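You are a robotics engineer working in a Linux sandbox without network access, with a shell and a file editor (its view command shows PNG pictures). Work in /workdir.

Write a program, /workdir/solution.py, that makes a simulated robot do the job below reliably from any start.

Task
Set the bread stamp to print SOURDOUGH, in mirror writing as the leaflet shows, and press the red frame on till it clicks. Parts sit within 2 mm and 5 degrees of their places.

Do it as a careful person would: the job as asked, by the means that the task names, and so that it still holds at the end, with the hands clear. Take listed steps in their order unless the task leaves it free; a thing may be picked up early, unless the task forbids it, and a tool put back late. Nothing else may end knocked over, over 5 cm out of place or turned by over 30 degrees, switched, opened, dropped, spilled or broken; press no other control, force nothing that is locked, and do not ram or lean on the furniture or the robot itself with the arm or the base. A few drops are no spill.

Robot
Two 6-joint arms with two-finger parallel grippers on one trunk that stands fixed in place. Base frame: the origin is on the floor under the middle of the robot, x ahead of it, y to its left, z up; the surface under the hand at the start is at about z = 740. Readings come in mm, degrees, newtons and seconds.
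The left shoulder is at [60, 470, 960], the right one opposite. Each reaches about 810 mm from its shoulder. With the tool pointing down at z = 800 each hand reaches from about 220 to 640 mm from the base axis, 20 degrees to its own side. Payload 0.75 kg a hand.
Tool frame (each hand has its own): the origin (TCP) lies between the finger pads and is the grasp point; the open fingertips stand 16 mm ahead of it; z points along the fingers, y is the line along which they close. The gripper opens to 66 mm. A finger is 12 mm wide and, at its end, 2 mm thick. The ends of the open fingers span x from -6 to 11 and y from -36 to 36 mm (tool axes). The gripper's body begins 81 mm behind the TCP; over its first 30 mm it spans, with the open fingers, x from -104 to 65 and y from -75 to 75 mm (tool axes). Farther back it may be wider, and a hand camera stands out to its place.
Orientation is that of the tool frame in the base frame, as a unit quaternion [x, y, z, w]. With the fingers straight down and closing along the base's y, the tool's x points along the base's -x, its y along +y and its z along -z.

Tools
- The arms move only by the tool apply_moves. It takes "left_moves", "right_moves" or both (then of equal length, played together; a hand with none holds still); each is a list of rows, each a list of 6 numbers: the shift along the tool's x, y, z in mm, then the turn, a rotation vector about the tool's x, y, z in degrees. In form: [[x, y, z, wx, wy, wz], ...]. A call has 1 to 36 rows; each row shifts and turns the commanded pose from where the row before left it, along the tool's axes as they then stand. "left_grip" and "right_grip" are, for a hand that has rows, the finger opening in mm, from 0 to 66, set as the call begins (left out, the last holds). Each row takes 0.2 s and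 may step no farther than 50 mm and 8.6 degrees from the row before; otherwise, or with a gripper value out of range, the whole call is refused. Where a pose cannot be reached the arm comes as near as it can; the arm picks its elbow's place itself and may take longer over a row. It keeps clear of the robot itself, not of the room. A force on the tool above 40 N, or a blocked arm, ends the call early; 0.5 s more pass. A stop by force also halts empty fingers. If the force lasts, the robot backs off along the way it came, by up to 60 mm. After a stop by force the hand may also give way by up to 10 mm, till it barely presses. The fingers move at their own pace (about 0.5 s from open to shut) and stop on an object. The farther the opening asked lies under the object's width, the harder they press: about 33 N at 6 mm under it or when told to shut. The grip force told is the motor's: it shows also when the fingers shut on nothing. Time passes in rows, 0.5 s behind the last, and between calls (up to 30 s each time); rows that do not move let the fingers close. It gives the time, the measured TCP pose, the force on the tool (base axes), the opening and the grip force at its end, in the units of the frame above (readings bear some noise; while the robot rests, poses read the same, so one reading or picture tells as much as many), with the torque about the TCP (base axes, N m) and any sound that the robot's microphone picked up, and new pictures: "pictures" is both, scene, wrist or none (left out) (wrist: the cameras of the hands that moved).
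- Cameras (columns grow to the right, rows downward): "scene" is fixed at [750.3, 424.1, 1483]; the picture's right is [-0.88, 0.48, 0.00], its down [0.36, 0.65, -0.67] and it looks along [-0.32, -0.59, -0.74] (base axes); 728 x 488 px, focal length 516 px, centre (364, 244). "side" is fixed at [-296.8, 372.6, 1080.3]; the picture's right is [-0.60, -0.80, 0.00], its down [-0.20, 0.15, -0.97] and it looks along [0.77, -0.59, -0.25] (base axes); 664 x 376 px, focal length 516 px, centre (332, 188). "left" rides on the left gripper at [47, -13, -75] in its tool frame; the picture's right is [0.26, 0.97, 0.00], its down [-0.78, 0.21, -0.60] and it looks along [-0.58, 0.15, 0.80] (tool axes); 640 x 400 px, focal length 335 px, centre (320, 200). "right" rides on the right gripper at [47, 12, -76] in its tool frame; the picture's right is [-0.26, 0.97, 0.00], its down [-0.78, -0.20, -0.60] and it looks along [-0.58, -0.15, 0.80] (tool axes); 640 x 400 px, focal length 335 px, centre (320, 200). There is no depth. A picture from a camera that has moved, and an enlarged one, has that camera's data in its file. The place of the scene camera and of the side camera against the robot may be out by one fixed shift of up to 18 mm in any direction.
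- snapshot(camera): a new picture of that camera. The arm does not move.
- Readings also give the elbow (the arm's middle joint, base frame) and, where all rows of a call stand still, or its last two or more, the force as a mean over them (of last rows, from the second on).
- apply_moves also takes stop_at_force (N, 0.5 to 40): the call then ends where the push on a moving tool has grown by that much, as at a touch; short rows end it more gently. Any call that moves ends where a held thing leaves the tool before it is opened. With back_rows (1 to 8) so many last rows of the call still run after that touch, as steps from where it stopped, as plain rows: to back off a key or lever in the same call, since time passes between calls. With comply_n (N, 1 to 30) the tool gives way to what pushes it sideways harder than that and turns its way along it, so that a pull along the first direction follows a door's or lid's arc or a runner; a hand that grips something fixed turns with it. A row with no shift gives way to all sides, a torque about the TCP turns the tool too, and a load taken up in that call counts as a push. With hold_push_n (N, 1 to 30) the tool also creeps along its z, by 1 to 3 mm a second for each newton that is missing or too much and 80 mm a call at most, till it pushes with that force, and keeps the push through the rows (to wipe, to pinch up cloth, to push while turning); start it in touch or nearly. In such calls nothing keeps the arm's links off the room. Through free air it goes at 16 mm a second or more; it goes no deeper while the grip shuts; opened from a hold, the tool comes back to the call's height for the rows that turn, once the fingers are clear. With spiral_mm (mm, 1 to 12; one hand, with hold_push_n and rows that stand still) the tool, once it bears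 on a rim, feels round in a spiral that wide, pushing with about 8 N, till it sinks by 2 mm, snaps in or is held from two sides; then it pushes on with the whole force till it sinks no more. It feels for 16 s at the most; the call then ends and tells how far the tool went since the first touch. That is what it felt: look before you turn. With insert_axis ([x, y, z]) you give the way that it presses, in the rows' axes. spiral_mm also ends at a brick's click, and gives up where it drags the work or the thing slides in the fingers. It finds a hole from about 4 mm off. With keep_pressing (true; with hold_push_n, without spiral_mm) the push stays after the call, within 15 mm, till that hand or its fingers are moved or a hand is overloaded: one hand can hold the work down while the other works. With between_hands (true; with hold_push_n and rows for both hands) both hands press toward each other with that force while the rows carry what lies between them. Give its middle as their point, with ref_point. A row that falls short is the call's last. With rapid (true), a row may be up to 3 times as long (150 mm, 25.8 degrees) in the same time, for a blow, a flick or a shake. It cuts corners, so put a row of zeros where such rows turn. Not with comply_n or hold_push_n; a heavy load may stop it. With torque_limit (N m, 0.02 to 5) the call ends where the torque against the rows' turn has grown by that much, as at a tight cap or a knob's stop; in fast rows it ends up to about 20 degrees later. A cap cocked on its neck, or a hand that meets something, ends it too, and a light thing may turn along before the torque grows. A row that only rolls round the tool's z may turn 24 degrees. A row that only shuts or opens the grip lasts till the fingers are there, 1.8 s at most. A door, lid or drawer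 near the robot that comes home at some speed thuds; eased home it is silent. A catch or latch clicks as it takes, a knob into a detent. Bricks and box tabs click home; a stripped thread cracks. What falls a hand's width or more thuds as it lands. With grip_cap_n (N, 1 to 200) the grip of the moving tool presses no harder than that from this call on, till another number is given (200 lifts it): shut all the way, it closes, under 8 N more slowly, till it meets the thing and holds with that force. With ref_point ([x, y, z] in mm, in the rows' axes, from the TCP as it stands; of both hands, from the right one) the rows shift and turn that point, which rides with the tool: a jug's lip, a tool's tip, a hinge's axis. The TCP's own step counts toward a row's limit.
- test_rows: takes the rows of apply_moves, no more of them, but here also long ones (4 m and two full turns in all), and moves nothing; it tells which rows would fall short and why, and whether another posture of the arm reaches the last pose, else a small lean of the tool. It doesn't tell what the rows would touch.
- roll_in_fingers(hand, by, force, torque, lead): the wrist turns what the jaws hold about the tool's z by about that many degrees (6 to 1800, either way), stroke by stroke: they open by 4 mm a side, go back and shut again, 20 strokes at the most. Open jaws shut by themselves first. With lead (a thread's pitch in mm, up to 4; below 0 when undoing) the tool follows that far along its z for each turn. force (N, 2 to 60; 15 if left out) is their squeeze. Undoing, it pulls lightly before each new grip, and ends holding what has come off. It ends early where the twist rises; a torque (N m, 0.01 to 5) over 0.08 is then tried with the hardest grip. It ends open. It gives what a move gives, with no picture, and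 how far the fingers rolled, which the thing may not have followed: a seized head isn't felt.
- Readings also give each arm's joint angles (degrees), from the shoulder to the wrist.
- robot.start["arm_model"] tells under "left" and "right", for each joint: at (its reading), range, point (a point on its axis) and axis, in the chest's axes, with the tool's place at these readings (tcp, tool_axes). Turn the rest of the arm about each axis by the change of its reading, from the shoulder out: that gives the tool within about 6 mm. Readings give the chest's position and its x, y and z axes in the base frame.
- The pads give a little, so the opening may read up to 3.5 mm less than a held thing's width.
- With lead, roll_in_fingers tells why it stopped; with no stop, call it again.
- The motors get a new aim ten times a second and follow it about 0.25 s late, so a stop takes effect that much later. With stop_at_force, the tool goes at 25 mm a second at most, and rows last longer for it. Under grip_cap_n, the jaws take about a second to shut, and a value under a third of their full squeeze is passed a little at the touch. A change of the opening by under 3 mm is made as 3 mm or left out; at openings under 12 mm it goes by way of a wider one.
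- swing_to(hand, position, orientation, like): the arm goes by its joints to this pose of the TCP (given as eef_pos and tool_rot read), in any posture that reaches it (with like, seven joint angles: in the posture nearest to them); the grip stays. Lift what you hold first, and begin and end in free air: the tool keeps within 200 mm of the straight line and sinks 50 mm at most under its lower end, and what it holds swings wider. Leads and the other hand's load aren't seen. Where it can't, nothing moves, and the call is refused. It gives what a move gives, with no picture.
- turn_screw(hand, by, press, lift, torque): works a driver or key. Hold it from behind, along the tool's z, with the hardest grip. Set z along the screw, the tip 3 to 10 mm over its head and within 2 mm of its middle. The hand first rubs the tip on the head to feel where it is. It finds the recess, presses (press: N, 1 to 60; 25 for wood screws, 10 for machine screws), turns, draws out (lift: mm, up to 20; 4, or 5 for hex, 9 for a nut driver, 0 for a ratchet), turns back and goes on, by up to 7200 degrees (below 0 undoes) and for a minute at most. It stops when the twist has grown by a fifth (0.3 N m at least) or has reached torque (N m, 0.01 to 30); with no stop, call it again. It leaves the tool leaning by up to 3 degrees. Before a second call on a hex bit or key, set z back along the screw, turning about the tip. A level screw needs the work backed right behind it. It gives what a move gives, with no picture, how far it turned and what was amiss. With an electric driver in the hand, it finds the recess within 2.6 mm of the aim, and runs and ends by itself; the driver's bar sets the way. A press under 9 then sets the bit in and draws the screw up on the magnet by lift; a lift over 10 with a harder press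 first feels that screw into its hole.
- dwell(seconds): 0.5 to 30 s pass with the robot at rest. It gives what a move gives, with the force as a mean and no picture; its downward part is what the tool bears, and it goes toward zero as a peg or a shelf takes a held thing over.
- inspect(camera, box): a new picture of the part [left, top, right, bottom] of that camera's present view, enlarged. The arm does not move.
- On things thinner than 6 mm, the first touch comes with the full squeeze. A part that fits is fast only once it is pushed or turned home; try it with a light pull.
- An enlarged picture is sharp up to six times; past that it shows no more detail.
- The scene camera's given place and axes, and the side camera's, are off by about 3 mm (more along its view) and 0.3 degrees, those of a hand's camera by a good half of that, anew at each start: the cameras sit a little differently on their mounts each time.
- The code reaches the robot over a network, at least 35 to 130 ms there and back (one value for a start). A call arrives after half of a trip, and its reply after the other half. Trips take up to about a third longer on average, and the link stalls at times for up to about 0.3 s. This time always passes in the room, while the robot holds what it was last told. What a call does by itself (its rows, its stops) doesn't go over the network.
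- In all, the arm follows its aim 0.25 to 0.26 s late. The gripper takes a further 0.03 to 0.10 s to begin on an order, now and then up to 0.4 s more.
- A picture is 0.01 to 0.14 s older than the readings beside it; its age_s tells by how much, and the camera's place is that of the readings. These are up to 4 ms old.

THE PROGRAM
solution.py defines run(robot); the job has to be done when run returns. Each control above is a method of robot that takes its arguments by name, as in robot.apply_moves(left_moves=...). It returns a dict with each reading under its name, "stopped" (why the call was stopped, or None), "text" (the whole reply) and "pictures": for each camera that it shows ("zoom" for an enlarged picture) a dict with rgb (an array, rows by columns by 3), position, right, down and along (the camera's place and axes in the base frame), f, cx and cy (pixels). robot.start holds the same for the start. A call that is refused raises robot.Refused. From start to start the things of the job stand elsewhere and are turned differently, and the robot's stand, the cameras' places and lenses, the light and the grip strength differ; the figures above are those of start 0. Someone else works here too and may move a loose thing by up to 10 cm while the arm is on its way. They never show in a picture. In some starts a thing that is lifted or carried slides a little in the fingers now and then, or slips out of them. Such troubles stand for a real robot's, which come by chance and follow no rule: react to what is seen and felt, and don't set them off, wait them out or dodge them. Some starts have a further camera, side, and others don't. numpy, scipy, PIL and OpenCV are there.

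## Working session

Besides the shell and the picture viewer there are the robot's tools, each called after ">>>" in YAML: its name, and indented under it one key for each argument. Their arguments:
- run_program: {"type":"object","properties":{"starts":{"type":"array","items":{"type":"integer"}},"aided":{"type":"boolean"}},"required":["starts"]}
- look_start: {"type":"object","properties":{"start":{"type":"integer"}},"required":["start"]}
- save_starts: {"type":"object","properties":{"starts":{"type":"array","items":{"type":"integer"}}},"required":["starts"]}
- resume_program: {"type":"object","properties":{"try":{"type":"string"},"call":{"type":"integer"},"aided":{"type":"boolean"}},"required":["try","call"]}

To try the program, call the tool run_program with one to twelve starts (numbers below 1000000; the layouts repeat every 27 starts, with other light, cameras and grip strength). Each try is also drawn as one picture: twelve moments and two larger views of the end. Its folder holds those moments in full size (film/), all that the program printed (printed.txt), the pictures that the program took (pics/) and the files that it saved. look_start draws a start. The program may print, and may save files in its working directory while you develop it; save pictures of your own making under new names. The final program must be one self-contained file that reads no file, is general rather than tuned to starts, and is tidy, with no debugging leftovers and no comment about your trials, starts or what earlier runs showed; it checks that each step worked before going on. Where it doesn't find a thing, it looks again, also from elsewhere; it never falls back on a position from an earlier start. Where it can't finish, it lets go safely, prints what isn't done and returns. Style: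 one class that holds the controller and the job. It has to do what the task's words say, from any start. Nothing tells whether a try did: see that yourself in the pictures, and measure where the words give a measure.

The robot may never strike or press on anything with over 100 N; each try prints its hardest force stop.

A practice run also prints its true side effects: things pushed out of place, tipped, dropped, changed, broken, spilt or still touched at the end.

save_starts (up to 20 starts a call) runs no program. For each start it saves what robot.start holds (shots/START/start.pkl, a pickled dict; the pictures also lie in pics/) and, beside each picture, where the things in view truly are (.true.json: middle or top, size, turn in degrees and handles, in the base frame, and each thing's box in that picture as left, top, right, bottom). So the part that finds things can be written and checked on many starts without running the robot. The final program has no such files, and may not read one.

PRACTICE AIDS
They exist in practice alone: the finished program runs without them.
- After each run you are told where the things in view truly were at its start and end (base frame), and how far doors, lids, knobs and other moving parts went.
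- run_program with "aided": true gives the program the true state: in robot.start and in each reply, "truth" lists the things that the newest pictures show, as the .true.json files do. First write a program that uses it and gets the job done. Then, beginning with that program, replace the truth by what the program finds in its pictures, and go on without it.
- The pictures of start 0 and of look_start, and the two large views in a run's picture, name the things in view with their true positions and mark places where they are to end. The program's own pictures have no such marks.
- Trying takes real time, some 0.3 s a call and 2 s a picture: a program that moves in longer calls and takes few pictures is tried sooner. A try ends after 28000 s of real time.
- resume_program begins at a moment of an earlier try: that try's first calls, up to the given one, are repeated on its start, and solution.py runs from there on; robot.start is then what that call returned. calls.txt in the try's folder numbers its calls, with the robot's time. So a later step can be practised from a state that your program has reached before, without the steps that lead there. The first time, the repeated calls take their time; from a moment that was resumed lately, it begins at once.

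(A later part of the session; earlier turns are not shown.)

View /tmp/a.png

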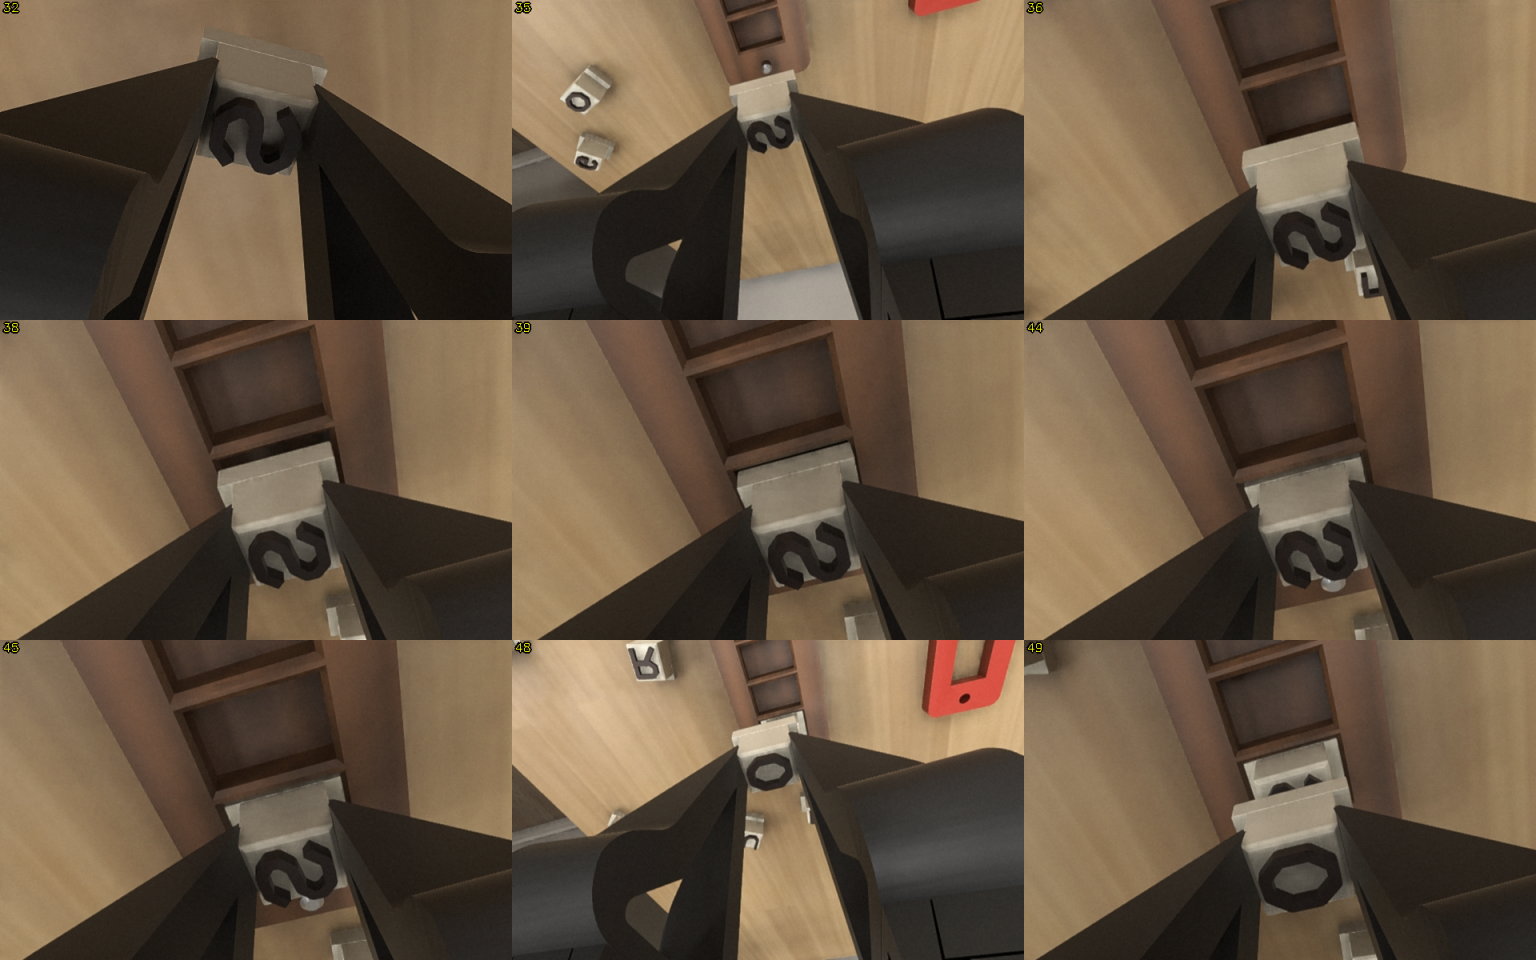

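View /tmp/b.png

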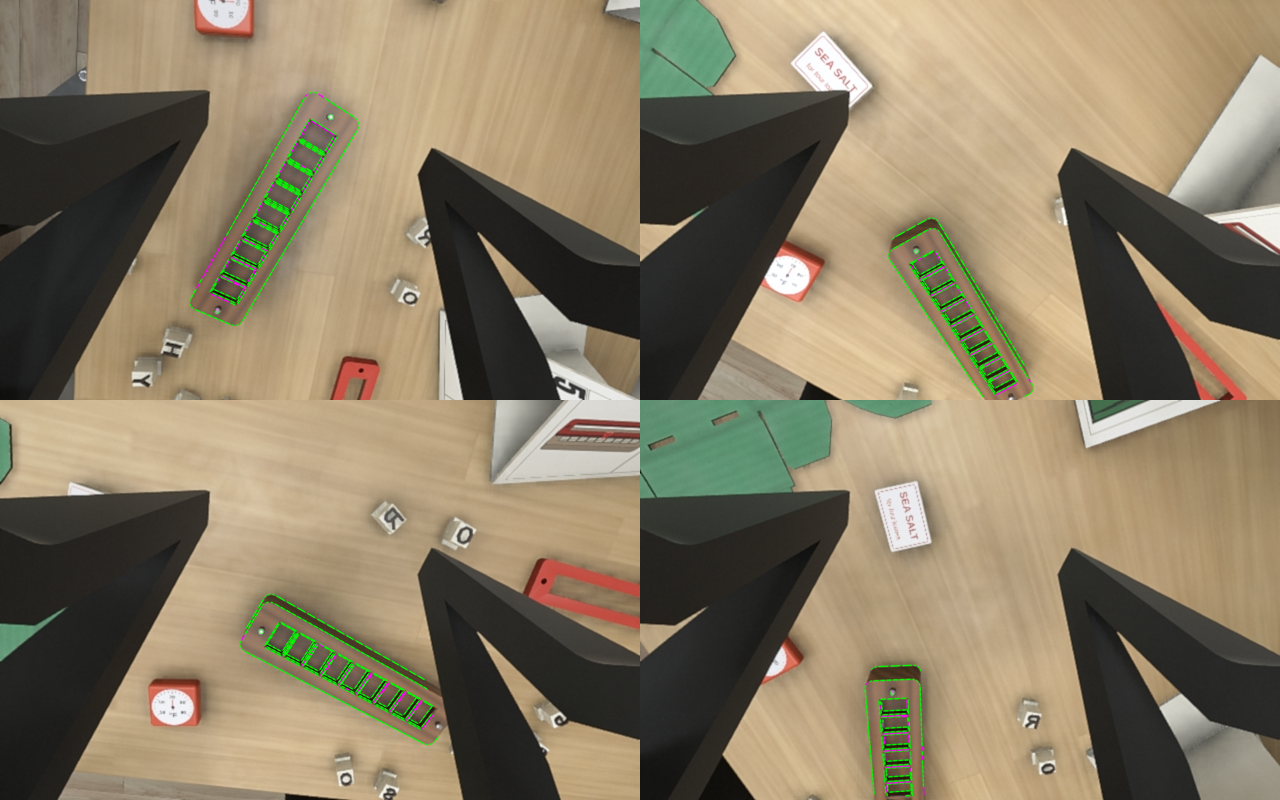

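```bash
cd /workdir && ls && ls src dev runs | head -100 && wc -l src/*.py && cat src/a_geom.py src/b_parts.py src/c_edges.py
```

```text
dev
pics
runs
shots
solution.py
src
start0
dev:
ba1.py
ba2.py
base.py
cal.py
dbg.py
e1.py
e2.py
e3.py
e4.py
e5.py
e6.py
fake.py
fing.py
gridv.py
kin.py
lay.py
lib.py
mk.sh
mont.py
plot.py
t1.py
t2.py
t3.py
t4.py
t5.py
vis0.py

runs:
002_start1
004_start0
005_start0
006_start0
006_start3
007_start3
008_start3
009_start3
010_start0
011_start0
012_start0
012_start22
012_start8
013_start0
013_start8

src:
a_geom.py
b_parts.py
c_edges.py
d_fit.py
e_arm.py
f_find.py
g_plan.py
h_class.py
   76 src/a_geom.py
   49 src/b_parts.py
  222 src/c_edges.py
  117 src/d_fit.py
   66 src/e_arm.py
  157 src/f_find.py
   88 src/g_plan.py
  465 src/h_class.py
 1240 total
import itertools

import cv2
import numpy as np
from scipy import ndimage
from scipy.spatial import ConvexHull
from scipy.spatial.transform import Rotation


# ---------------------------------------------------------------- poses (4 x 4, mm and degrees)

def shift(x=0.0, y=0.0, z=0.0):
    pose = np.eye(4)
    pose[:3, 3] = x, y, z
    return pose


def turn(x=0.0, y=0.0, z=0.0):
    """The turn by a rotation vector."""
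    pose = np.eye(4)
    pose[:3, :3] = Rotation.from_rotvec([x, y, z], degrees=True).as_matrix()
    return pose


def inv(pose):
    return np.linalg.inv(pose)


def carry(pose, points):
    return np.asarray(points, float) @ pose[:3, :3].T + pose[:3, 3]


def twist(pose):
    """Shift and rotation vector of a pose, as six numbers."""
    return np.r_[pose[:3, 3], Rotation.from_matrix(pose[:3, :3]).as_rotvec(degrees=True)]


def untwist(six):
    return shift(*six[:3]) @ turn(*six[3:])


def heading(pose):
    return np.degrees(np.arctan2(pose[1, 0], pose[0, 0]))


def lean(pose):
    return np.degrees(np.arccos(np.clip(pose[2, 2], -1, 1)))


def wrap(angle, period=360.0):
    return (angle + period / 2) % period - period / 2


def norm(vectors):
    return np.linalg.norm(vectors, axis=-1)


def box(x, y, z):
    """Corners of the box with these (low, high) extents."""
    return np.array(list(itertools.product(x, y, z)), float)


def planes(corners):
    """Face planes of the convex solid round some corners."""
    return np.unique(ConvexHull(corners).equations.round(6), axis=0)


def hidden(points, eye, solid, margin=0.0):
    """Which points a convex solid, grown by a margin, hides from the eye."""
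    near = points @ solid[:, :3].T + solid[:, 3] - margin
    far = solid[:, :3] @ eye + solid[:, 3] - margin
    cut = near / np.where(np.abs(near - far) < 1e-9, 1e-9, near - far)
    enter = np.where((near > 0) & (far <= 0), cut, 0.0).max(axis=1)
    leave = np.where((near <= 0) & (far > 0), cut, 1.0).min(axis=1)
    return (enter < leave) & ~((near > 0) & (far > 0)).any(axis=1)


# ---------------------------------------------------------------- the parts (mm)

WORD = "SOURDOUGH"
TABLE_Z = 740.0

# A letter: origin under the middle of its foot, y toward the top of the glyph.
FOOT = (8.5, 13.0, 7.5)             # half length, half width, height
BODY = (8.5, 9.5, 23.5)
BEVEL = 0.8
GLYPH_TOP = 26.5
STROKE = 2.4
GLYPHS = {                          # middle lines of the mirrored strokes
    "S": [[(-5.1, 4.2), (-2.6, 6.6), (2.6, 6.6), (5.1, 4.2), (5.1, 2.2), (2.6, 0.3), (-2.6, -0.3), (-5.1, -2.2),
           (-5.1, -4.2), (-2.6, -6.6), (2.6, -6.6), (5.1, -4.2)]],
    "O": [[(2.0, 6.6), (5.1, 3.3), (5.1, -3.3), (2.0, -6.6), (-2.0, -6.6), (-5.1, -3.3), (-5.1, 3.3), (-2.0, 6.6),
           (2.0, 6.6)]],
    "U": [[(5.1, 6.6), (5.1, -3.3), (2.0, -6.6), (-2.0, -6.6), (-5.1, -3.3), (-5.1, 6.6)]],
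    "R": [[(5.1, -6.6), (5.1, 6.6), (-2.6, 6.6), (-5.1, 4.6), (-5.1, 1.8), (-2.6, -0.2), (5.1, -0.2)],
          [(-0.5, -0.2), (-5.1, -6.6)]],
    "D": [[(5.1, 6.6), (-1.0, 6.6), (-5.1, 2.6), (-5.1, -2.6), (-1.0, -6.6), (5.1, -6.6), (5.1, 6.6)]],
    "G": [[(-5.1, 4.0), (-2.0, 6.6), (2.0, 6.6), (5.1, 3.3), (5.1, -3.3), (2.0, -6.6), (-2.6, -6.6), (-5.1, -4.0),
           (-5.1, -0.6), (-0.5, -0.6)]],
    "H": [[(5.1, 6.6), (5.1, -6.6)], [(-5.1, 6.6), (-5.1, -6.6)], [(-5.1, 0.0), (5.1, 0.0)]],
    "E": [[(-5.1, 6.6), (5.1, 6.6), (5.1, -6.6), (-5.1, -6.6)], [(5.1, 0.0), (-3.0, 0.0)]],
    "Y": [[(5.1, 6.6), (0.0, 0.0), (-5.1, 6.6)], [(0.0, 0.0), (0.0, -6.6)]],
}
SYMMETRIC = "SOH"                   # the same after half a turn

# The stamp block: origin in the middle of its top face, x toward the word's first letter.
BLOCK = (115.0, 27.0, 30.0)
BLOCK_CORNER = 8.3
PITCH = 21.0
MOUTH = (9.93, 14.43)               # half sizes of a pocket at the top of its chamfer
CHAMFER = 1.18
POCKET_DEPTH = 7.8
PIN = (104.0, 2.9, 6.2)             # place along x, radius, height

# The frame: origin in the middle of its underside.
FRAME = (113.5, 22.0, 10.0)
FRAME_CORNER = 7.0
WINDOW = (93.5, 10.0)
HOLE = 3.2



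def flat(pose, height=0.0):
    """The level pose at a height above the table that is nearest to a pose."""
    return shift(pose[0, 3], pose[1, 3], TABLE_Z + height) @ turn(z=heading(pose))

# ---------------------------------------------------------------- edges that the parts show

# An edge sample is a row: its middle (3), half its run (3), a way across it (3), and the change
# of colour expected along that way.
ANY, DARKER, MOSTLY_DARKER, LESS_RED = range(4)
UP = np.array([0.0, 0.0, 1.0])


def edge(start, end, across, kind, piece=4.0):
    start, end = np.array(start, float), np.array(end, float)
    count = max(1, round(norm(end - start) / piece))
    run = (end - start) / count
    rows = np.empty((count, 10))
    rows[:, :3] = start + (np.arange(count)[:, None] + 0.5) * run
    rows[:, 3:] = np.r_[0.4 * run, across, kind]
    return rows


def rim(half_x, half_y, corner=0.0, trim=0.0):
    """The sides of a level, rounded rectangle, each as (start, end, outward normal)."""
    sides = []
    for quarter in range(4):
        long, wide = (half_x, half_y) if quarter % 2 == 0 else (half_y, half_x)
        spin = turn(z=90 * quarter)[:3, :3]
        ends = [(long, -wide + corner + trim, 0), (long, wide - corner - trim, 0)]
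        sides.append((spin @ ends[0], spin @ ends[1], spin[:, 0]))
        for angle in np.radians([15, 45, 75]) if corner else ():
            out = np.array([np.cos(angle), np.sin(angle), 0])
            middle = np.array([long - corner, wide - corner, 0]) + corner * out
            along = 0.15 * corner * np.cross(UP, out)
            sides.append((spin @ (middle - along), spin @ (middle + along), spin @ out))
    return sides


def ring(centre, radius, kind, inward=False):
    rows = []
    for angle in np.radians(np.arange(0, 360, 45)):
        out = np.array([np.cos(angle), np.sin(angle), 0])
        rows.append(np.r_[centre + radius * out, 0.15 * radius * np.cross(UP, out), -out if inward else out, kind])
    return np.array(rows)


def glyph_mask(letter, scale, half=10.0):
    """The glyph as a picture, with rows along y and columns along x."""
    size = round(2 * half * scale)
    mask = np.zeros((size, size), np.uint8)

    def fixed(points):
        return np.round(((np.array(points) + half) * scale - 0.5) * 16).astype(np.int32)

    radius = STROKE / 2 - 0.5 / scale
    for line in map(np.array, GLYPHS[letter]):
        is_open = (line[0] != line[-1]).any()
        for k, (start, end) in enumerate(zip(line, line[1:])):
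            along = (end - start) / norm(end - start) * radius
            side = np.array([-along[1], along[0]])
            cv2.circle(mask, tuple(map(int, fixed(end))), round(radius * scale * 16), 1, -1, shift=4)
            start = start - along * (is_open and k == 0)
            end = end + along * (is_open and k == len(line) - 2)
            cv2.fillConvexPoly(mask, fixed([start + side, end + side, end - side, start - side]), 1, shift=4)
    return mask


def glyph_outline(letter, scale=40):
    """Signed distance from the glyph, with points on its outline and their outward normals."""
    mask = glyph_mask(letter, scale)
    field = ndimage.distance_transform_edt(1 - mask) - ndimage.distance_transform_edt(mask)
    field = ndimage.gaussian_filter(field / scale, 3)
    slope = np.stack(np.gradient(field)[::-1], -1) * scale
    pixels = np.vstack([c[::scale, 0] for c in cv2.findContours(mask, cv2.RETR_LIST, cv2.CHAIN_APPROX_NONE)[0]])
    normals = slope[pixels[:, 1], pixels[:, 0]]
    straight = norm(normals) > 0.97
    normals = normals[straight] / norm(normals[straight])[:, None]
    points = (pixels[straight] + 0.5) / scale - 10 - normals * field[pixels[straight, 1], pixels[straight, 0], None]
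    return field, points, normals


OUTLINES = {letter: glyph_outline(letter) for letter in GLYPHS}
FOOT_BOX = box((-FOOT[0], FOOT[0]), (-FOOT[1], FOOT[1]), (0, FOOT[2]))
BODY_BOX = box((-BODY[0], BODY[0]), (-BODY[1], BODY[1]), (0, BODY[2] - BEVEL))
GLYPH_BOX = box((-6.3, 6.3), (-7.8, 7.8), (0, GLYPH_TOP))
LETTER_SOLIDS = [planes(FOOT_BOX), planes(BODY_BOX)]
LETTER_HULL = planes(np.vstack([BODY_BOX, GLYPH_BOX]))


def on_glyph(letter, points, eye, heights, margin):
    """Which lines of sight through the points meet the glyph at any of these heights."""
    field = OUTLINES[letter][0]
    meets = np.zeros(len(points), bool)
    for z in heights:
        xy = points[:, :2] + (eye[:2] - points[:, :2]) * ((z - points[:, 2]) / (eye[2] - points[:, 2]))[:, None]
        cell = np.clip(((xy + 10) * len(field) / 20).astype(int), 0, len(field) - 1)
        meets |= field[cell[:, 1], cell[:, 0]] < margin
    return meets


def letter_edges(letter, eye):
    """The edges of a letter (of a blank one for None) that can be seen from the eye."""
    rows = []
    shoulder = BODY[2] - BEVEL
    for start, end, out in rim(*BODY[:2], trim=1.0):
        rows.append(edge(start + UP * shoulder, end + UP * shoulder, out, ANY, 2.5))
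    for start, end, out in rim(*FOOT[:2], trim=0.5):
        if out @ (eye - start) > 0 or eye[2] < 0:
            rows.append(edge(start, end, out, ANY, 2.5))
        if abs(out[1]) > 0.5:
            rows.append(edge(start + UP * FOOT[2], end + UP * FOOT[2], out, ANY, 2.5))
    for sx, sy in itertools.product((-1, 1), repeat=2):
        rows.append(edge((sx * BODY[0], sy * BODY[1], FOOT[2]), (sx * BODY[0], sy * BODY[1], shoulder), UP, ANY, 2.5))
        rows.append(edge((sx * FOOT[0], sy * FOOT[1], 0), (sx * FOOT[0], sy * FOOT[1], FOOT[2]), UP, ANY, 2.5))
        rows.append(edge((sx * FOOT[0], sy * BODY[1], FOOT[2]), (sx * FOOT[0], sy * FOOT[1], FOOT[2]), UP, ANY))
    rows = np.vstack(rows)
    for solid in LETTER_SOLIDS:
        rows = rows[~hidden(rows[:, :3], eye, solid, -0.05)]
    if letter is None or eye[2] < GLYPH_TOP + 15:
        return rows
    levels = np.linspace(BODY[2], GLYPH_TOP, 7)
    rows = rows[~on_glyph(letter, rows[:, :3], eye, levels, 0.4)]
    _, points, normals = OUTLINES[letter]
    facing = ((eye[:2] - points) * normals).sum(1) > 0
    middle = np.c_[points, np.where(facing, BODY[2], GLYPH_TOP)]
    across = np.c_[-normals, np.zeros(len(points))]
    glyph = np.c_[middle, 0.3 * np.cross(UP, across), across, np.full(len(points), DARKER)]
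    return np.vstack([rows, glyph[~on_glyph(letter, middle - 0.4 * across, eye, levels, 0.2)]])


def pocket_x(index):
    return (len(WORD) // 2 - index) * PITCH


def block_parts():
    """The block's edges that always show, and those that show only from the side they face."""
    always, sided = [], []
    for start, end, out in rim(*BLOCK[:2], BLOCK_CORNER):
        always.append(edge(start, end, out, ANY, 6))
        sided.append(edge(start - UP * BLOCK[2], end - UP * BLOCK[2], out, ANY, 12))
    for index in range(len(WORD)):
        centre = np.array([pocket_x(index), 0, 0])
        for start, end, out in rim(*MOUTH, trim=1.0):
            always.append(edge(centre + start, centre + end, -out, MOSTLY_DARKER, 6))
    for side in (-1, 1):
        always.append(ring(np.array([side * PIN[0], 0, PIN[2]]), PIN[1] - 1.0, MOSTLY_DARKER))
    return np.vstack(always), np.vstack(sided)


def pocket_walls():
    """Upper and lower edges of the pockets' walls; 'across' is the way that a wall faces."""
    upper, lower = [], []
    for index in range(len(WORD)):
        centre = np.array([pocket_x(index), 0, 0])
        for start, end, out in rim(MOUTH[0] - CHAMFER, MOUTH[1] - CHAMFER, trim=1.0):
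            upper.append(edge(centre + start - UP * CHAMFER, centre + end - UP * CHAMFER, -out, DARKER, 6))
            lower.append(edge(centre + start - UP * POCKET_DEPTH, centre + end - UP * POCKET_DEPTH, -out, DARKER, 6))
    return np.vstack(upper), np.vstack(lower)


BLOCK_TOP, BLOCK_BASE = block_parts()
WALL_TOP, WALL_BASE = pocket_walls()


def facing_part(rows, eye):
    """How squarely the face under each edge looks at the eye."""
    sight = eye - rows[:, :3]
    return (sight * rows[:, 6:9]).sum(1) / norm(sight)


def block_edges(eye):
    upper, lower = WALL_TOP.copy(), WALL_BASE.copy()
    faces = facing_part(upper, eye)
    upper[faces < 0.04, 9] = ANY
    at_rim = lower[:, :3] + (eye - lower[:, :3]) * ((POCKET_DEPTH - CHAMFER) / (eye[2] + POCKET_DEPTH))
    inside = ((np.abs(at_rim[:, 0] - np.round(lower[:, 0] / PITCH) * PITCH) < MOUTH[0] - CHAMFER)
              & (np.abs(at_rim[:, 1]) < MOUTH[1] - CHAMFER))
    lower[:, 6:9] *= -1
    return np.vstack([BLOCK_TOP, BLOCK_BASE[facing_part(BLOCK_BASE, eye) > 0.05], upper[faces > -0.45],
                      lower[inside & (faces > 0.06)]])


def pocket_pose(index):
    return shift(pocket_x(index), 0, -POCKET_DEPTH)


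def stamp_edges(eye, letters):
    """The edges of the block with these letters in its first pockets."""
    rows = block_edges(eye)
    filled = (rows[:, 2] < -0.1) & (rows[:, 2] > -BLOCK[2] + 1) & (rows[:, 0] > pocket_x(len(letters) - 0.5))
    rows = [rows[~filled]]
    for index, letter in enumerate(letters):
        own = letter_edges(letter, eye - pocket_pose(index)[:3, 3])
        own[:, :3] += pocket_pose(index)[:3, 3]
        rows.append(own[own[:, 2] > 1])
    rows = np.vstack(rows)
    for index in range(len(letters)):
        local = rows[:, :3] - pocket_pose(index)[:3, 3]
        own = (np.abs(local[:, :2]) < np.add(BODY[:2], 0.1)).all(1)
        rows = rows[own | ~hidden(local, eye - pocket_pose(index)[:3, 3], LETTER_HULL, 0.2)]
    return rows


def frame_parts():
    top = [edge(start + UP * FRAME[2], end + UP * FRAME[2], out, LESS_RED, 6)
           for start, end, out in rim(*FRAME[:2], FRAME_CORNER)]
    top += [edge(start + UP * FRAME[2], end + UP * FRAME[2], -out, LESS_RED, 5)
            for start, end, out in rim(*WINDOW, trim=0.5)]
    holes = [ring(np.array([side * PIN[0], 0, FRAME[2]]), HOLE, DARKER, inward=True) for side in (-1, 1)]
    return np.vstack(top), np.vstack(holes)


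FRAME_TOP, FRAME_HOLES = frame_parts()


def frame_edges(eye):
    top = FRAME_TOP.copy()
    faces = facing_part(top, eye) > 0.04
    base = top[faces]
    base[:, 2] = 0
    top[faces, 9] = MOSTLY_DARKER
    at_top = base[:, :3] + (eye - base[:, :3]) * (FRAME[2] / eye[2])
    in_window = (np.abs(base[:, :2]) < np.add(WINDOW, 0.1)).all(1)
    return np.vstack([top, FRAME_HOLES, base[~in_window | (np.abs(at_top[:, :2]) < WINDOW).all(1)]])
```

```bash
cd /workdir && cat src/d_fit.py src/e_arm.py src/f_find.py
```

```text
# ---------------------------------------------------------------- fitting a part to pictures

def project(view, points):
    """Pixels and depths of base-frame points."""
    offset = np.asarray(points, float) - view["position"]
    depth = np.maximum(offset @ view["along"], 1.0)
    pixels = np.stack([offset @ view["right"], offset @ view["down"]], -1) * (view["f"] / depth[..., None])
    return pixels + (view["cx"], view["cy"]), depth


def in_picture(view, pixels, border=0.0):
    size = np.array(view["rgb"].shape[1::-1])
    return ((pixels > border) & (pixels < size - border)).all(-1)


def colours_at(image, pixels):
    pixels = (pixels - 0.5).astype(np.float32)
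    return cv2.remap(image, pixels[..., 0], pixels[..., 1], cv2.INTER_LINEAR, borderMode=cv2.BORDER_REPLICATE)


def edge_candidates(view, pose, rows, pivot, reach, blockers):
    """Search a picture across each edge sample. Gives the samples that can be seen, how a change of
    the pose moves them, and the offsets (mm) and strengths of the best colour steps near each."""
    points = carry(pose, rows[:, :3])
    pixels, depth = project(view, points)
    seen = in_picture(view, pixels, 4) & (depth > 20)
    for solid, margin in itertools.chain(view["fingers"], blockers):
        seen &= ~hidden(points, view["position"], solid, margin)
    run = project(view, points + rows[:, 3:6] @ pose[:3, :3].T)[0] - pixels
    seen &= norm(run) > 0.2 * norm(rows[:, 3:6]) * view["f"] / depth
    if seen.sum() < 6:
        return None
    rows, points, pixels, depth, run = rows[seen], points[seen], pixels[seen], depth[seen], run[seen]
    normal = run[:, ::-1] * (1, -1) / norm(run)[:, None]
    across = project(view, points + 0.1 * rows[:, 6:9] @ pose[:3, :3].T)[0] - pixels
    normal *= np.where((normal * across).sum(1) < 0, -1, 1)[:, None]
    pixel_mm = depth / view["f"]
    stride = max(0.7, reach / np.median(pixel_mm) / 60)
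    steps = np.arange(-(count := int(reach / np.median(pixel_mm) / stride) + 5), count + 1) * stride
    spots = pixels[:, None] + steps[:, None] * normal[:, None]
    image = view["rgb"].astype(np.float32)
    profile = np.mean([colours_at(image, spots + t * run[:, None]) for t in np.linspace(-1, 1, 7)], axis=0)
    level = ndimage.gaussian_filter1d(profile.mean(2), 2.5, axis=1) + 25
    step = 4 * ndimage.gaussian_filter1d(profile, 1.3, axis=1, order=1)
    grey = step.mean(2)
    tint = step - grey[..., None] * profile / (profile.mean(2, keepdims=True) + 5)
    size = np.sqrt(grey ** 2 + 3 * (tint ** 2).sum(2))
    red = step[..., 0] - step[..., 1]
    kind = rows[:, 9, None]
    answer = np.select([kind == DARKER, kind == MOSTLY_DARKER, kind == LESS_RED],
                       [-grey, np.where(grey < 0, size, 0.3 * size), -red], size)
    left, middle, right = answer[:, :-2], answer[:, 1:-1], answer[:, 2:]
    peak = (middle > left) & (middle >= right) & (middle > 0) & in_picture(view, spots[:, 1:-1], 2)
    contrast = np.where(peak, middle / level[:, 1:-1], 0.0) ** 2
    strength = contrast / (contrast + np.where(kind == DARKER, 0.1, 0.06) ** 2)
    offset = steps[1:-1] + stride * 0.5 * (left - right) / np.minimum(left - 2 * middle + right, -1e-6)
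    best = np.argsort(-contrast, axis=1)[:, :3 + int(reach)]
    pull = (normal @ [view["right"], view["down"]]
            - ((pixels - (view["cx"], view["cy"])) * normal).sum(1)[:, None] / view["f"] * view["along"])
    pull = pull @ pose[:3, :3]
    motion = np.c_[pull, np.radians(np.cross(rows[:, :3] - pivot, pull))]
    return (rows, motion, np.take_along_axis(offset, best, 1) * pixel_mm[:, None],
            np.take_along_axis(strength, best, 1), pixel_mm)


def fit_part(views, edges, pose, pivot=(0, 0, 0), doubt=(8, 4), reaches=(4, 1.5, 0.8), blockers=()):
    """Move a part's pose till its edges lie on the pictures' edges.

    doubt is how far off the given pose may be (mm, degrees); reaches are the search widths of the
    rounds. Gives the pose, the share of the visible edge samples that were found, and those samples
    with how well each was found.
    """
    first, pivot = pose, np.array(pivot, float)
    prior = 1 / np.repeat(doubt, 3) ** 2
    chance = np.random.default_rng(0)
    for round_, reach in enumerate(reaches):
        found = [edge_candidates(view, pose, edges(carry(inv(pose), view["position"])), pivot, reach, blockers)
                 for view in views]
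        found = [each for each in found if each is not None]
        if not found:
            return first, 0.0, np.zeros((0, 11))
        rows, motion, offset, strength, pixel_mm = (np.concatenate(part) for part in zip(*found))
        so_far = twist(inv(first @ shift(*pivot)) @ pose @ shift(*pivot))
        sharp = np.maximum(0.8 * pixel_mm, 0.12)
        tries = np.zeros((40 if round_ == 0 else 8 if reach > 1 else 1, 6))
        tries[1:, :3] = chance.uniform(-0.8, 0.8, (len(tries) - 1, 3)) * reach * (1, 1, 0.3)
        tries[1:, 5] = chance.uniform(-0.5, 0.5, len(tries) - 1) * min(doubt[1], reach)
        for slack in np.geomspace(0.35 * reach, 0.1, 9):
            width = np.maximum(sharp, slack)
            miss = offset - (tries @ motion.T)[..., None]
            vote = strength * np.exp(-0.5 * (miss / width[:, None]) ** 2)
            share = vote / (vote.sum(2, keepdims=True) + 0.15) / (9 * width[:, None] ** 2)
            normal = (share.sum(2)[:, None] * motion.T) @ motion + np.diag(prior)
            wish = (share * miss).sum(2) @ motion - prior * (so_far + tries)
            tries += np.linalg.solve(normal, wish[..., None])[..., 0]
        miss = offset - (tries @ motion.T)[..., None]
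        hits = (strength * np.exp(-0.5 * (miss / (sharp[:, None] + 0.05 * reach)) ** 2)).max(2)
        best = np.argmax(hits.sum(1) - 2 * ((so_far + tries) ** 2) @ prior)
        pose = pose @ shift(*pivot) @ untwist(tries[best]) @ shift(*-pivot)
    return pose, hits[best].mean(), np.c_[rows, hits[best]]



def moved_view(pose, view):
    """The same picture with its camera carried by a pose."""
    axes = {name: pose[:3, :3] @ view[name] for name in ("right", "down", "along")}
    return {**view, **axes, "position": carry(pose, view["position"])}


def zoom_box(view, pixels):
    """A part of the picture that has its shape and holds these pixels."""
    size = np.array(view["rgb"].shape[1::-1])
    low, high = np.clip(pixels.min(0), 0, size), np.clip(pixels.max(0), 0, size)
    span = size * np.clip(((high - low) / size).max(), 1 / 5, 1)
    corner = np.clip((low + high - span) / 2, 0, size - span)
    return [int(value) for value in np.r_[corner, corner + span].round()]

# ---------------------------------------------------------------- the arm and its gripper

UPPER_ARM, FOREARM, HAND = 305.9, 300.0, 199.7
DOWN = turn(y=180)
# Joints: yaw, shoulder (from upright), elbow, forearm roll, wrist pitch, wrist spin.
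JOINT_LOW = np.array([-120.0, -60.0, 14.0, -150.0, 15.0, -170.0])
JOINT_HIGH = np.array([120.0, 79.0, 150.0, 150.0, 122.0, 170.0])
FRICTION = np.array([0.25, 0.8, 0.45, 0.15, 0.2, 0.15])     # how far a joint trails its aim
SAG = np.array([0.0, 1.2, 0.5, 0.0, 0.1, 0.0])
JOINT_EASE = np.array([20.0, 12.0, 25.0, 50.0, 22.0, 15.0])      # a joint nearer to its end than this is strained

# Corners of a finger in the tool frame; y counts outward from its pad.
FINGER = np.array([(-5, 0, 17), (6, 0, 17), (-5, 2, 17), (6, 2, 17), (15.4, 0, -35), (19, 19, -37), (-20, 0, -62),
                   (-20, 19, -62)], float)
KNUCKLE = np.array([(15.4, 5, -35), (19, 19, -37), (24, 5, -43), (24, 26, -43), (24, 5, -58), (24, 26, -58),
                    (-17, 5, -46), (-17, 26, -58)], float)


def tool_pose(joints, shoulder):
    yaw, lift, bend, roll, pitch, spin = joints
    return (shift(*shoulder) @ turn(z=yaw) @ turn(y=lift) @ shift(z=UPPER_ARM) @ turn(y=bend) @ shift(z=FOREARM)
            @ turn(z=roll) @ turn(y=pitch) @ turn(z=spin) @ shift(z=HAND))


def joint_angles(poses, shoulder):
    """Joint angles for one tool pose or many; out of reach, the elbow comes out straight."""
    x, y, z = np.moveaxis(poses[..., :3, 3] - HAND * poses[..., :3, 2] - shoulder, -1, 0)
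    yaw, out = np.arctan2(y, x), np.hypot(x, y)
    bend = np.arccos(np.clip((out ** 2 + z ** 2 - UPPER_ARM ** 2 - FOREARM ** 2) / (2 * UPPER_ARM * FOREARM), -1, 1))
    lift = np.arctan2(out, z) - np.arctan2(FOREARM * np.sin(bend), UPPER_ARM + FOREARM * np.cos(bend))
    level, slope = np.sin(lift + bend), np.cos(lift + bend)
    forearm = np.stack([np.cos(yaw) * slope, np.sin(yaw) * slope, -level, -np.sin(yaw), np.cos(yaw), 0 * yaw,
                        np.cos(yaw) * level, np.sin(yaw) * level, slope], -1)
    wrist = forearm.reshape(*yaw.shape, 3, 3) @ poses[..., :3, :3]
    roll = np.arctan2(wrist[..., 1, 2], wrist[..., 0, 2])
    spin = np.arctan2(wrist[..., 2, 1], -wrist[..., 2, 0])
    return np.degrees(np.stack([yaw, lift, bend, roll, np.arccos(np.clip(wrist[..., 2, 2], -1, 1)), spin], -1))


def between(start, end, step=45.0, angle=8.0):
    """Poses along the straight way from start to end, without start."""
    way = end[:3, 3] - start[:3, 3]
    spin = twist(inv(start) @ end)[3:]
    count = max(1, int(np.ceil(max(norm(way) / step, norm(spin) / angle))))
    return [shift(*way * part) @ start @ turn(*spin * part) for part in np.arange(1, count + 1) / count]


def finger_corners(corners, width):
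    return [(corners + (0, width / 2, 0)) * (1, side, 1) for side in (-1, 1)]


def solids(pose, shapes, margin):
    """Convex solids, given by their corners in a pose's frame, as things that block the view."""
    return [(planes(carry(pose, corners)), margin) for corners in shapes]


HANDS = ("left", "right")
TRAVEL_Z = TABLE_Z + 110


def strain(poses, shoulder):
    """How awkward poses are for an arm; endless where it cannot take them."""
    angles = joint_angles(poses, shoulder)
    room = np.minimum(angles - JOINT_LOW, JOINT_HIGH - angles)
    return np.where((room > 0).all(-1), (np.clip(1 - room / JOINT_EASE, 0, 1) ** 2).sum(-1), np.inf)

# ---------------------------------------------------------------- finding things in pictures

CELL = 4.0
MAP_LOW = np.array([240.0, -700.0])
MAP_SHAPE = (140, 270)


def table_grid(height, step=CELL):
    """Points over the whole table map, at a height above the table; rows run along x."""
    cells = np.indices(np.multiply(MAP_SHAPE, CELL / step).astype(int)).transpose(1, 2, 0)
    return np.dstack([MAP_LOW + (cells + 0.5) * step, np.full(cells.shape[:2], TABLE_Z + height)])


def map_values(table_map, points):
    cells = np.clip(((points[..., :2] - MAP_LOW) / CELL).astype(int), 0, np.subtract(MAP_SHAPE, 1))
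    return table_map[cells[..., 0], cells[..., 1]]


def clear_mask(view, shapes, border=5):
    """Where a picture is not covered by these solids."""
    mask = np.ones(view["rgb"].shape[:2], np.uint8)
    for corners in shapes:
        cv2.fillConvexPoly(mask, cv2.convexHull(project(view, corners)[0].astype(np.int32)), 0)
    return ndimage.minimum_filter(mask, 2 * border + 1)


def shows(view, points, steepest=62.0, border=2):
    """Which points a picture shows, from no flatter than this angle off the upright."""
    pixels, depth = project(view, points)
    sight = view["position"] - points
    inside = in_picture(view, pixels, border) & (sight[..., 2] > np.cos(np.radians(steepest)) * norm(sight))
    columns, rows = np.where(inside[..., None], pixels, 0).astype(int).T
    return inside & (view["clear"][rows, columns].T > 0)


def sampled(view, points, blur=0.0):
    image = view["rgb"].astype(np.float32)
    return colours_at(cv2.GaussianBlur(image, (0, 0), blur) if blur else image, project(view, points)[0])


def tints(view, height):
    """Map of how much redder and how much more saturated than the table a picture is, and where it can tell."""
    points = table_grid(height)
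    shown = shows(view, points)
    red, green, blue = np.log(sampled(view, points, 1.0) + 4).transpose(2, 0, 1)
    redness, saturation = red - green - 0.57 * (green - blue), red - blue
    middle = shown & (np.abs(points[..., 0] - 450) < 190) & (np.abs(points[..., 1] + 150) < 450)
    if middle.sum() < 200:
        return redness, saturation, shown & False
    wood = middle & (saturation > np.percentile(saturation[middle], 25)) & (green > np.percentile(green[middle], 20))
    return redness - np.median(redness[wood]), saturation - np.median(saturation[wood]), shown


def bare_table(view):
    """Map of where a picture shows bare table (1), something else (-1) or nothing (0)."""
    redness, saturation, shown = tints(view, 0.0)
    return shown * np.where((np.abs(redness) < 0.07) & (np.abs(saturation) < 0.2), 1, -1)


def slab_guesses(views, name):
    """Rough poses of the block or the frame, from where the pictures show its colour."""
    (half_x, half_y, height), window = (BLOCK, (0, 0)) if name == "block" else (FRAME, WINDOW)
    votes, count = np.zeros(MAP_SHAPE, np.float32), np.zeros(MAP_SHAPE, np.float32)
    for view in views:
        redness, _, shown = tints(view, height - 2)
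        share = np.clip((redness - 0.04) / 0.08, 0, 1) * (redness < 0.55) if name == "block" else redness > 0.55
        votes += shown * (2.0 * share - 0.7)
        count += shown
    votes /= np.maximum(count, 1)
    x, y = (np.indices((71, 71)) - 35) * CELL
    best = np.full(MAP_SHAPE, -np.inf)
    angles = np.zeros(MAP_SHAPE)
    for angle in np.arange(-180, 0, 4.0):
        along, across = np.abs(np.tensordot(turn(z=-angle)[:2, :2], [x, y], 1))
        outer = np.clip(0.5 - np.maximum(along - half_x, across - half_y) / CELL, 0, 1)
        solid = outer * np.clip(0.5 + np.maximum(along - window[0], across - window[1]) / CELL, 0, 1)
        around = (np.maximum(along - half_x, across - half_y) < 10) - solid
        score = cv2.filter2D(votes, -1, np.float32((solid - 0.5 * around) / solid.sum()),
                             borderType=cv2.BORDER_CONSTANT)
        angles[score > best] = angle
        best = np.maximum(best, score)
    peaks = np.argwhere((best == ndimage.maximum_filter(best, 15)) & (best > 0.45))
    peaks = sorted(map(tuple, peaks), key=lambda cell: -best[cell])[:3]
    return [shift(*table_grid(height * (name == "block"))[cell]) @ turn(z=angles[cell]) for cell in peaks]


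GLYPH_STEP = 0.75
GLYPH_HALF = 16


def glyph_patterns():
    """Every glyph at every ten degrees, as zero-mean patterns with the masks of their faces."""
    x, y = (np.indices((2 * GLYPH_HALF + 1,) * 2).reshape(2, -1) - GLYPH_HALF) * GLYPH_STEP
    labels, patterns, masks = [], [], []
    for letter, (field, _, _) in OUTLINES.items():
        for angle in range(0, 180 if letter in SYMMETRIC else 360, 10):
            u, v = turn(z=-angle)[:2, :2] @ [x, y]
            mask = (np.abs(u) < BODY[0] - 0.3) & (np.abs(v) < BODY[1] - 0.3)
            distance = ndimage.map_coordinates(field, (np.array([v, u]) + 10) * len(field) / 20, order=1)
            pattern = np.clip(distance - 0.2, -0.9, 0.9)
            pattern = mask * (pattern - pattern[mask].mean())
            labels.append((letter, angle))
            patterns.append(pattern / norm(pattern))
            masks.append(mask)
    return labels, np.array(patterns, np.float32), np.array(masks, np.float32)


GLYPH_LABELS, GLYPH_PATTERNS, GLYPH_MASKS = glyph_patterns()


def glyph_matches(view, pose, span, letters=GLYPHS):
    """How well each glyph matches near a letter's pose: (likeness, letter, pose), the best first."""
    count = int(span / GLYPH_STEP)
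    x, y = (np.indices((2 * (count + GLYPH_HALF) + 1,) * 2) - count - GLYPH_HALF) * GLYPH_STEP
    points = carry(pose, np.dstack([x, y, np.full(x.shape, GLYPH_TOP - 1.3)]))
    pixels_per_step = GLYPH_STEP * view["f"] / project(view, pose[:3, 3])[1]
    grey = np.sqrt(sampled(view, points, 0.4 * pixels_per_step).mean(2))
    windows = np.lib.stride_tricks.sliding_window_view(grey - grey.mean(), (2 * GLYPH_HALF + 1,) * 2)
    windows = windows.reshape(-1, GLYPH_PATTERNS.shape[1])
    chosen = [k for k, (letter, _) in enumerate(GLYPH_LABELS) if letter in letters]
    masks = GLYPH_MASKS[chosen]
    spread = windows ** 2 @ masks.T - (windows @ masks.T) ** 2 / masks.sum(1)
    likeness = windows @ GLYPH_PATTERNS[chosen].T / np.sqrt(np.maximum(spread, 0) + 0.05 * masks.sum(1))
    best = {}
    for k in np.argsort(likeness.max(0)):
        letter, angle = GLYPH_LABELS[chosen[k]]
        place = (np.array(divmod(likeness[:, k].argmax(), 2 * count + 1)) - count) * GLYPH_STEP
        best[letter] = likeness[:, k].max(), letter, pose @ shift(*place) @ turn(z=angle)
    return sorted(best.values(), key=lambda match: -match[0])


def dark_spots(view):
    """Places on the table where a picture shows small dark marks at the height of the glyphs."""
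    points = table_grid(GLYPH_TOP - 1.3, 1.0)
    grey = sampled(view, points).mean(2) + 5
    shown = shows(view, points[2::4, 2::4])
    darkness = 1 - grey / cv2.morphologyEx(grey, cv2.MORPH_CLOSE, np.ones((11, 11), np.uint8))
    darkness = cv2.GaussianBlur(darkness, (0, 0), 4.5)[2::4, 2::4]
    peaks = (darkness == ndimage.maximum_filter(darkness, 5)) & (darkness > 0.1)
    return table_grid(0.0)[peaks & ndimage.binary_erosion(shown)]


def fit_letter(view, letter, pose, reaches=(2.5, 1.0, 0.5), doubt=(8, 4)):
    return fit_part([view], lambda eye: letter_edges(letter, eye), pose, (0, 0, 22), doubt, reaches)[:2]


def read_letter(view, pose, span, letters=GLYPHS):
    """The letter that stands near a pose, as (letter, pose), or None."""
    matches = glyph_matches(view, pose, span, letters)
    fits = []
    for likeness, letter, guess in matches[:3]:
        if likeness > max(0.5, matches[0][0] - 0.12):
            fitted, score = fit_letter(view, letter, guess, (3, 1.5, 1.0, 0.5), (10, 5))
            fits.append((score + likeness, score, letter, fitted))
    _, score, letter, fitted = max(fits, key=lambda fit: fit[0], default=(0, 0, None, None))
    return (letter, fitted) if score > 0.55 else None
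```

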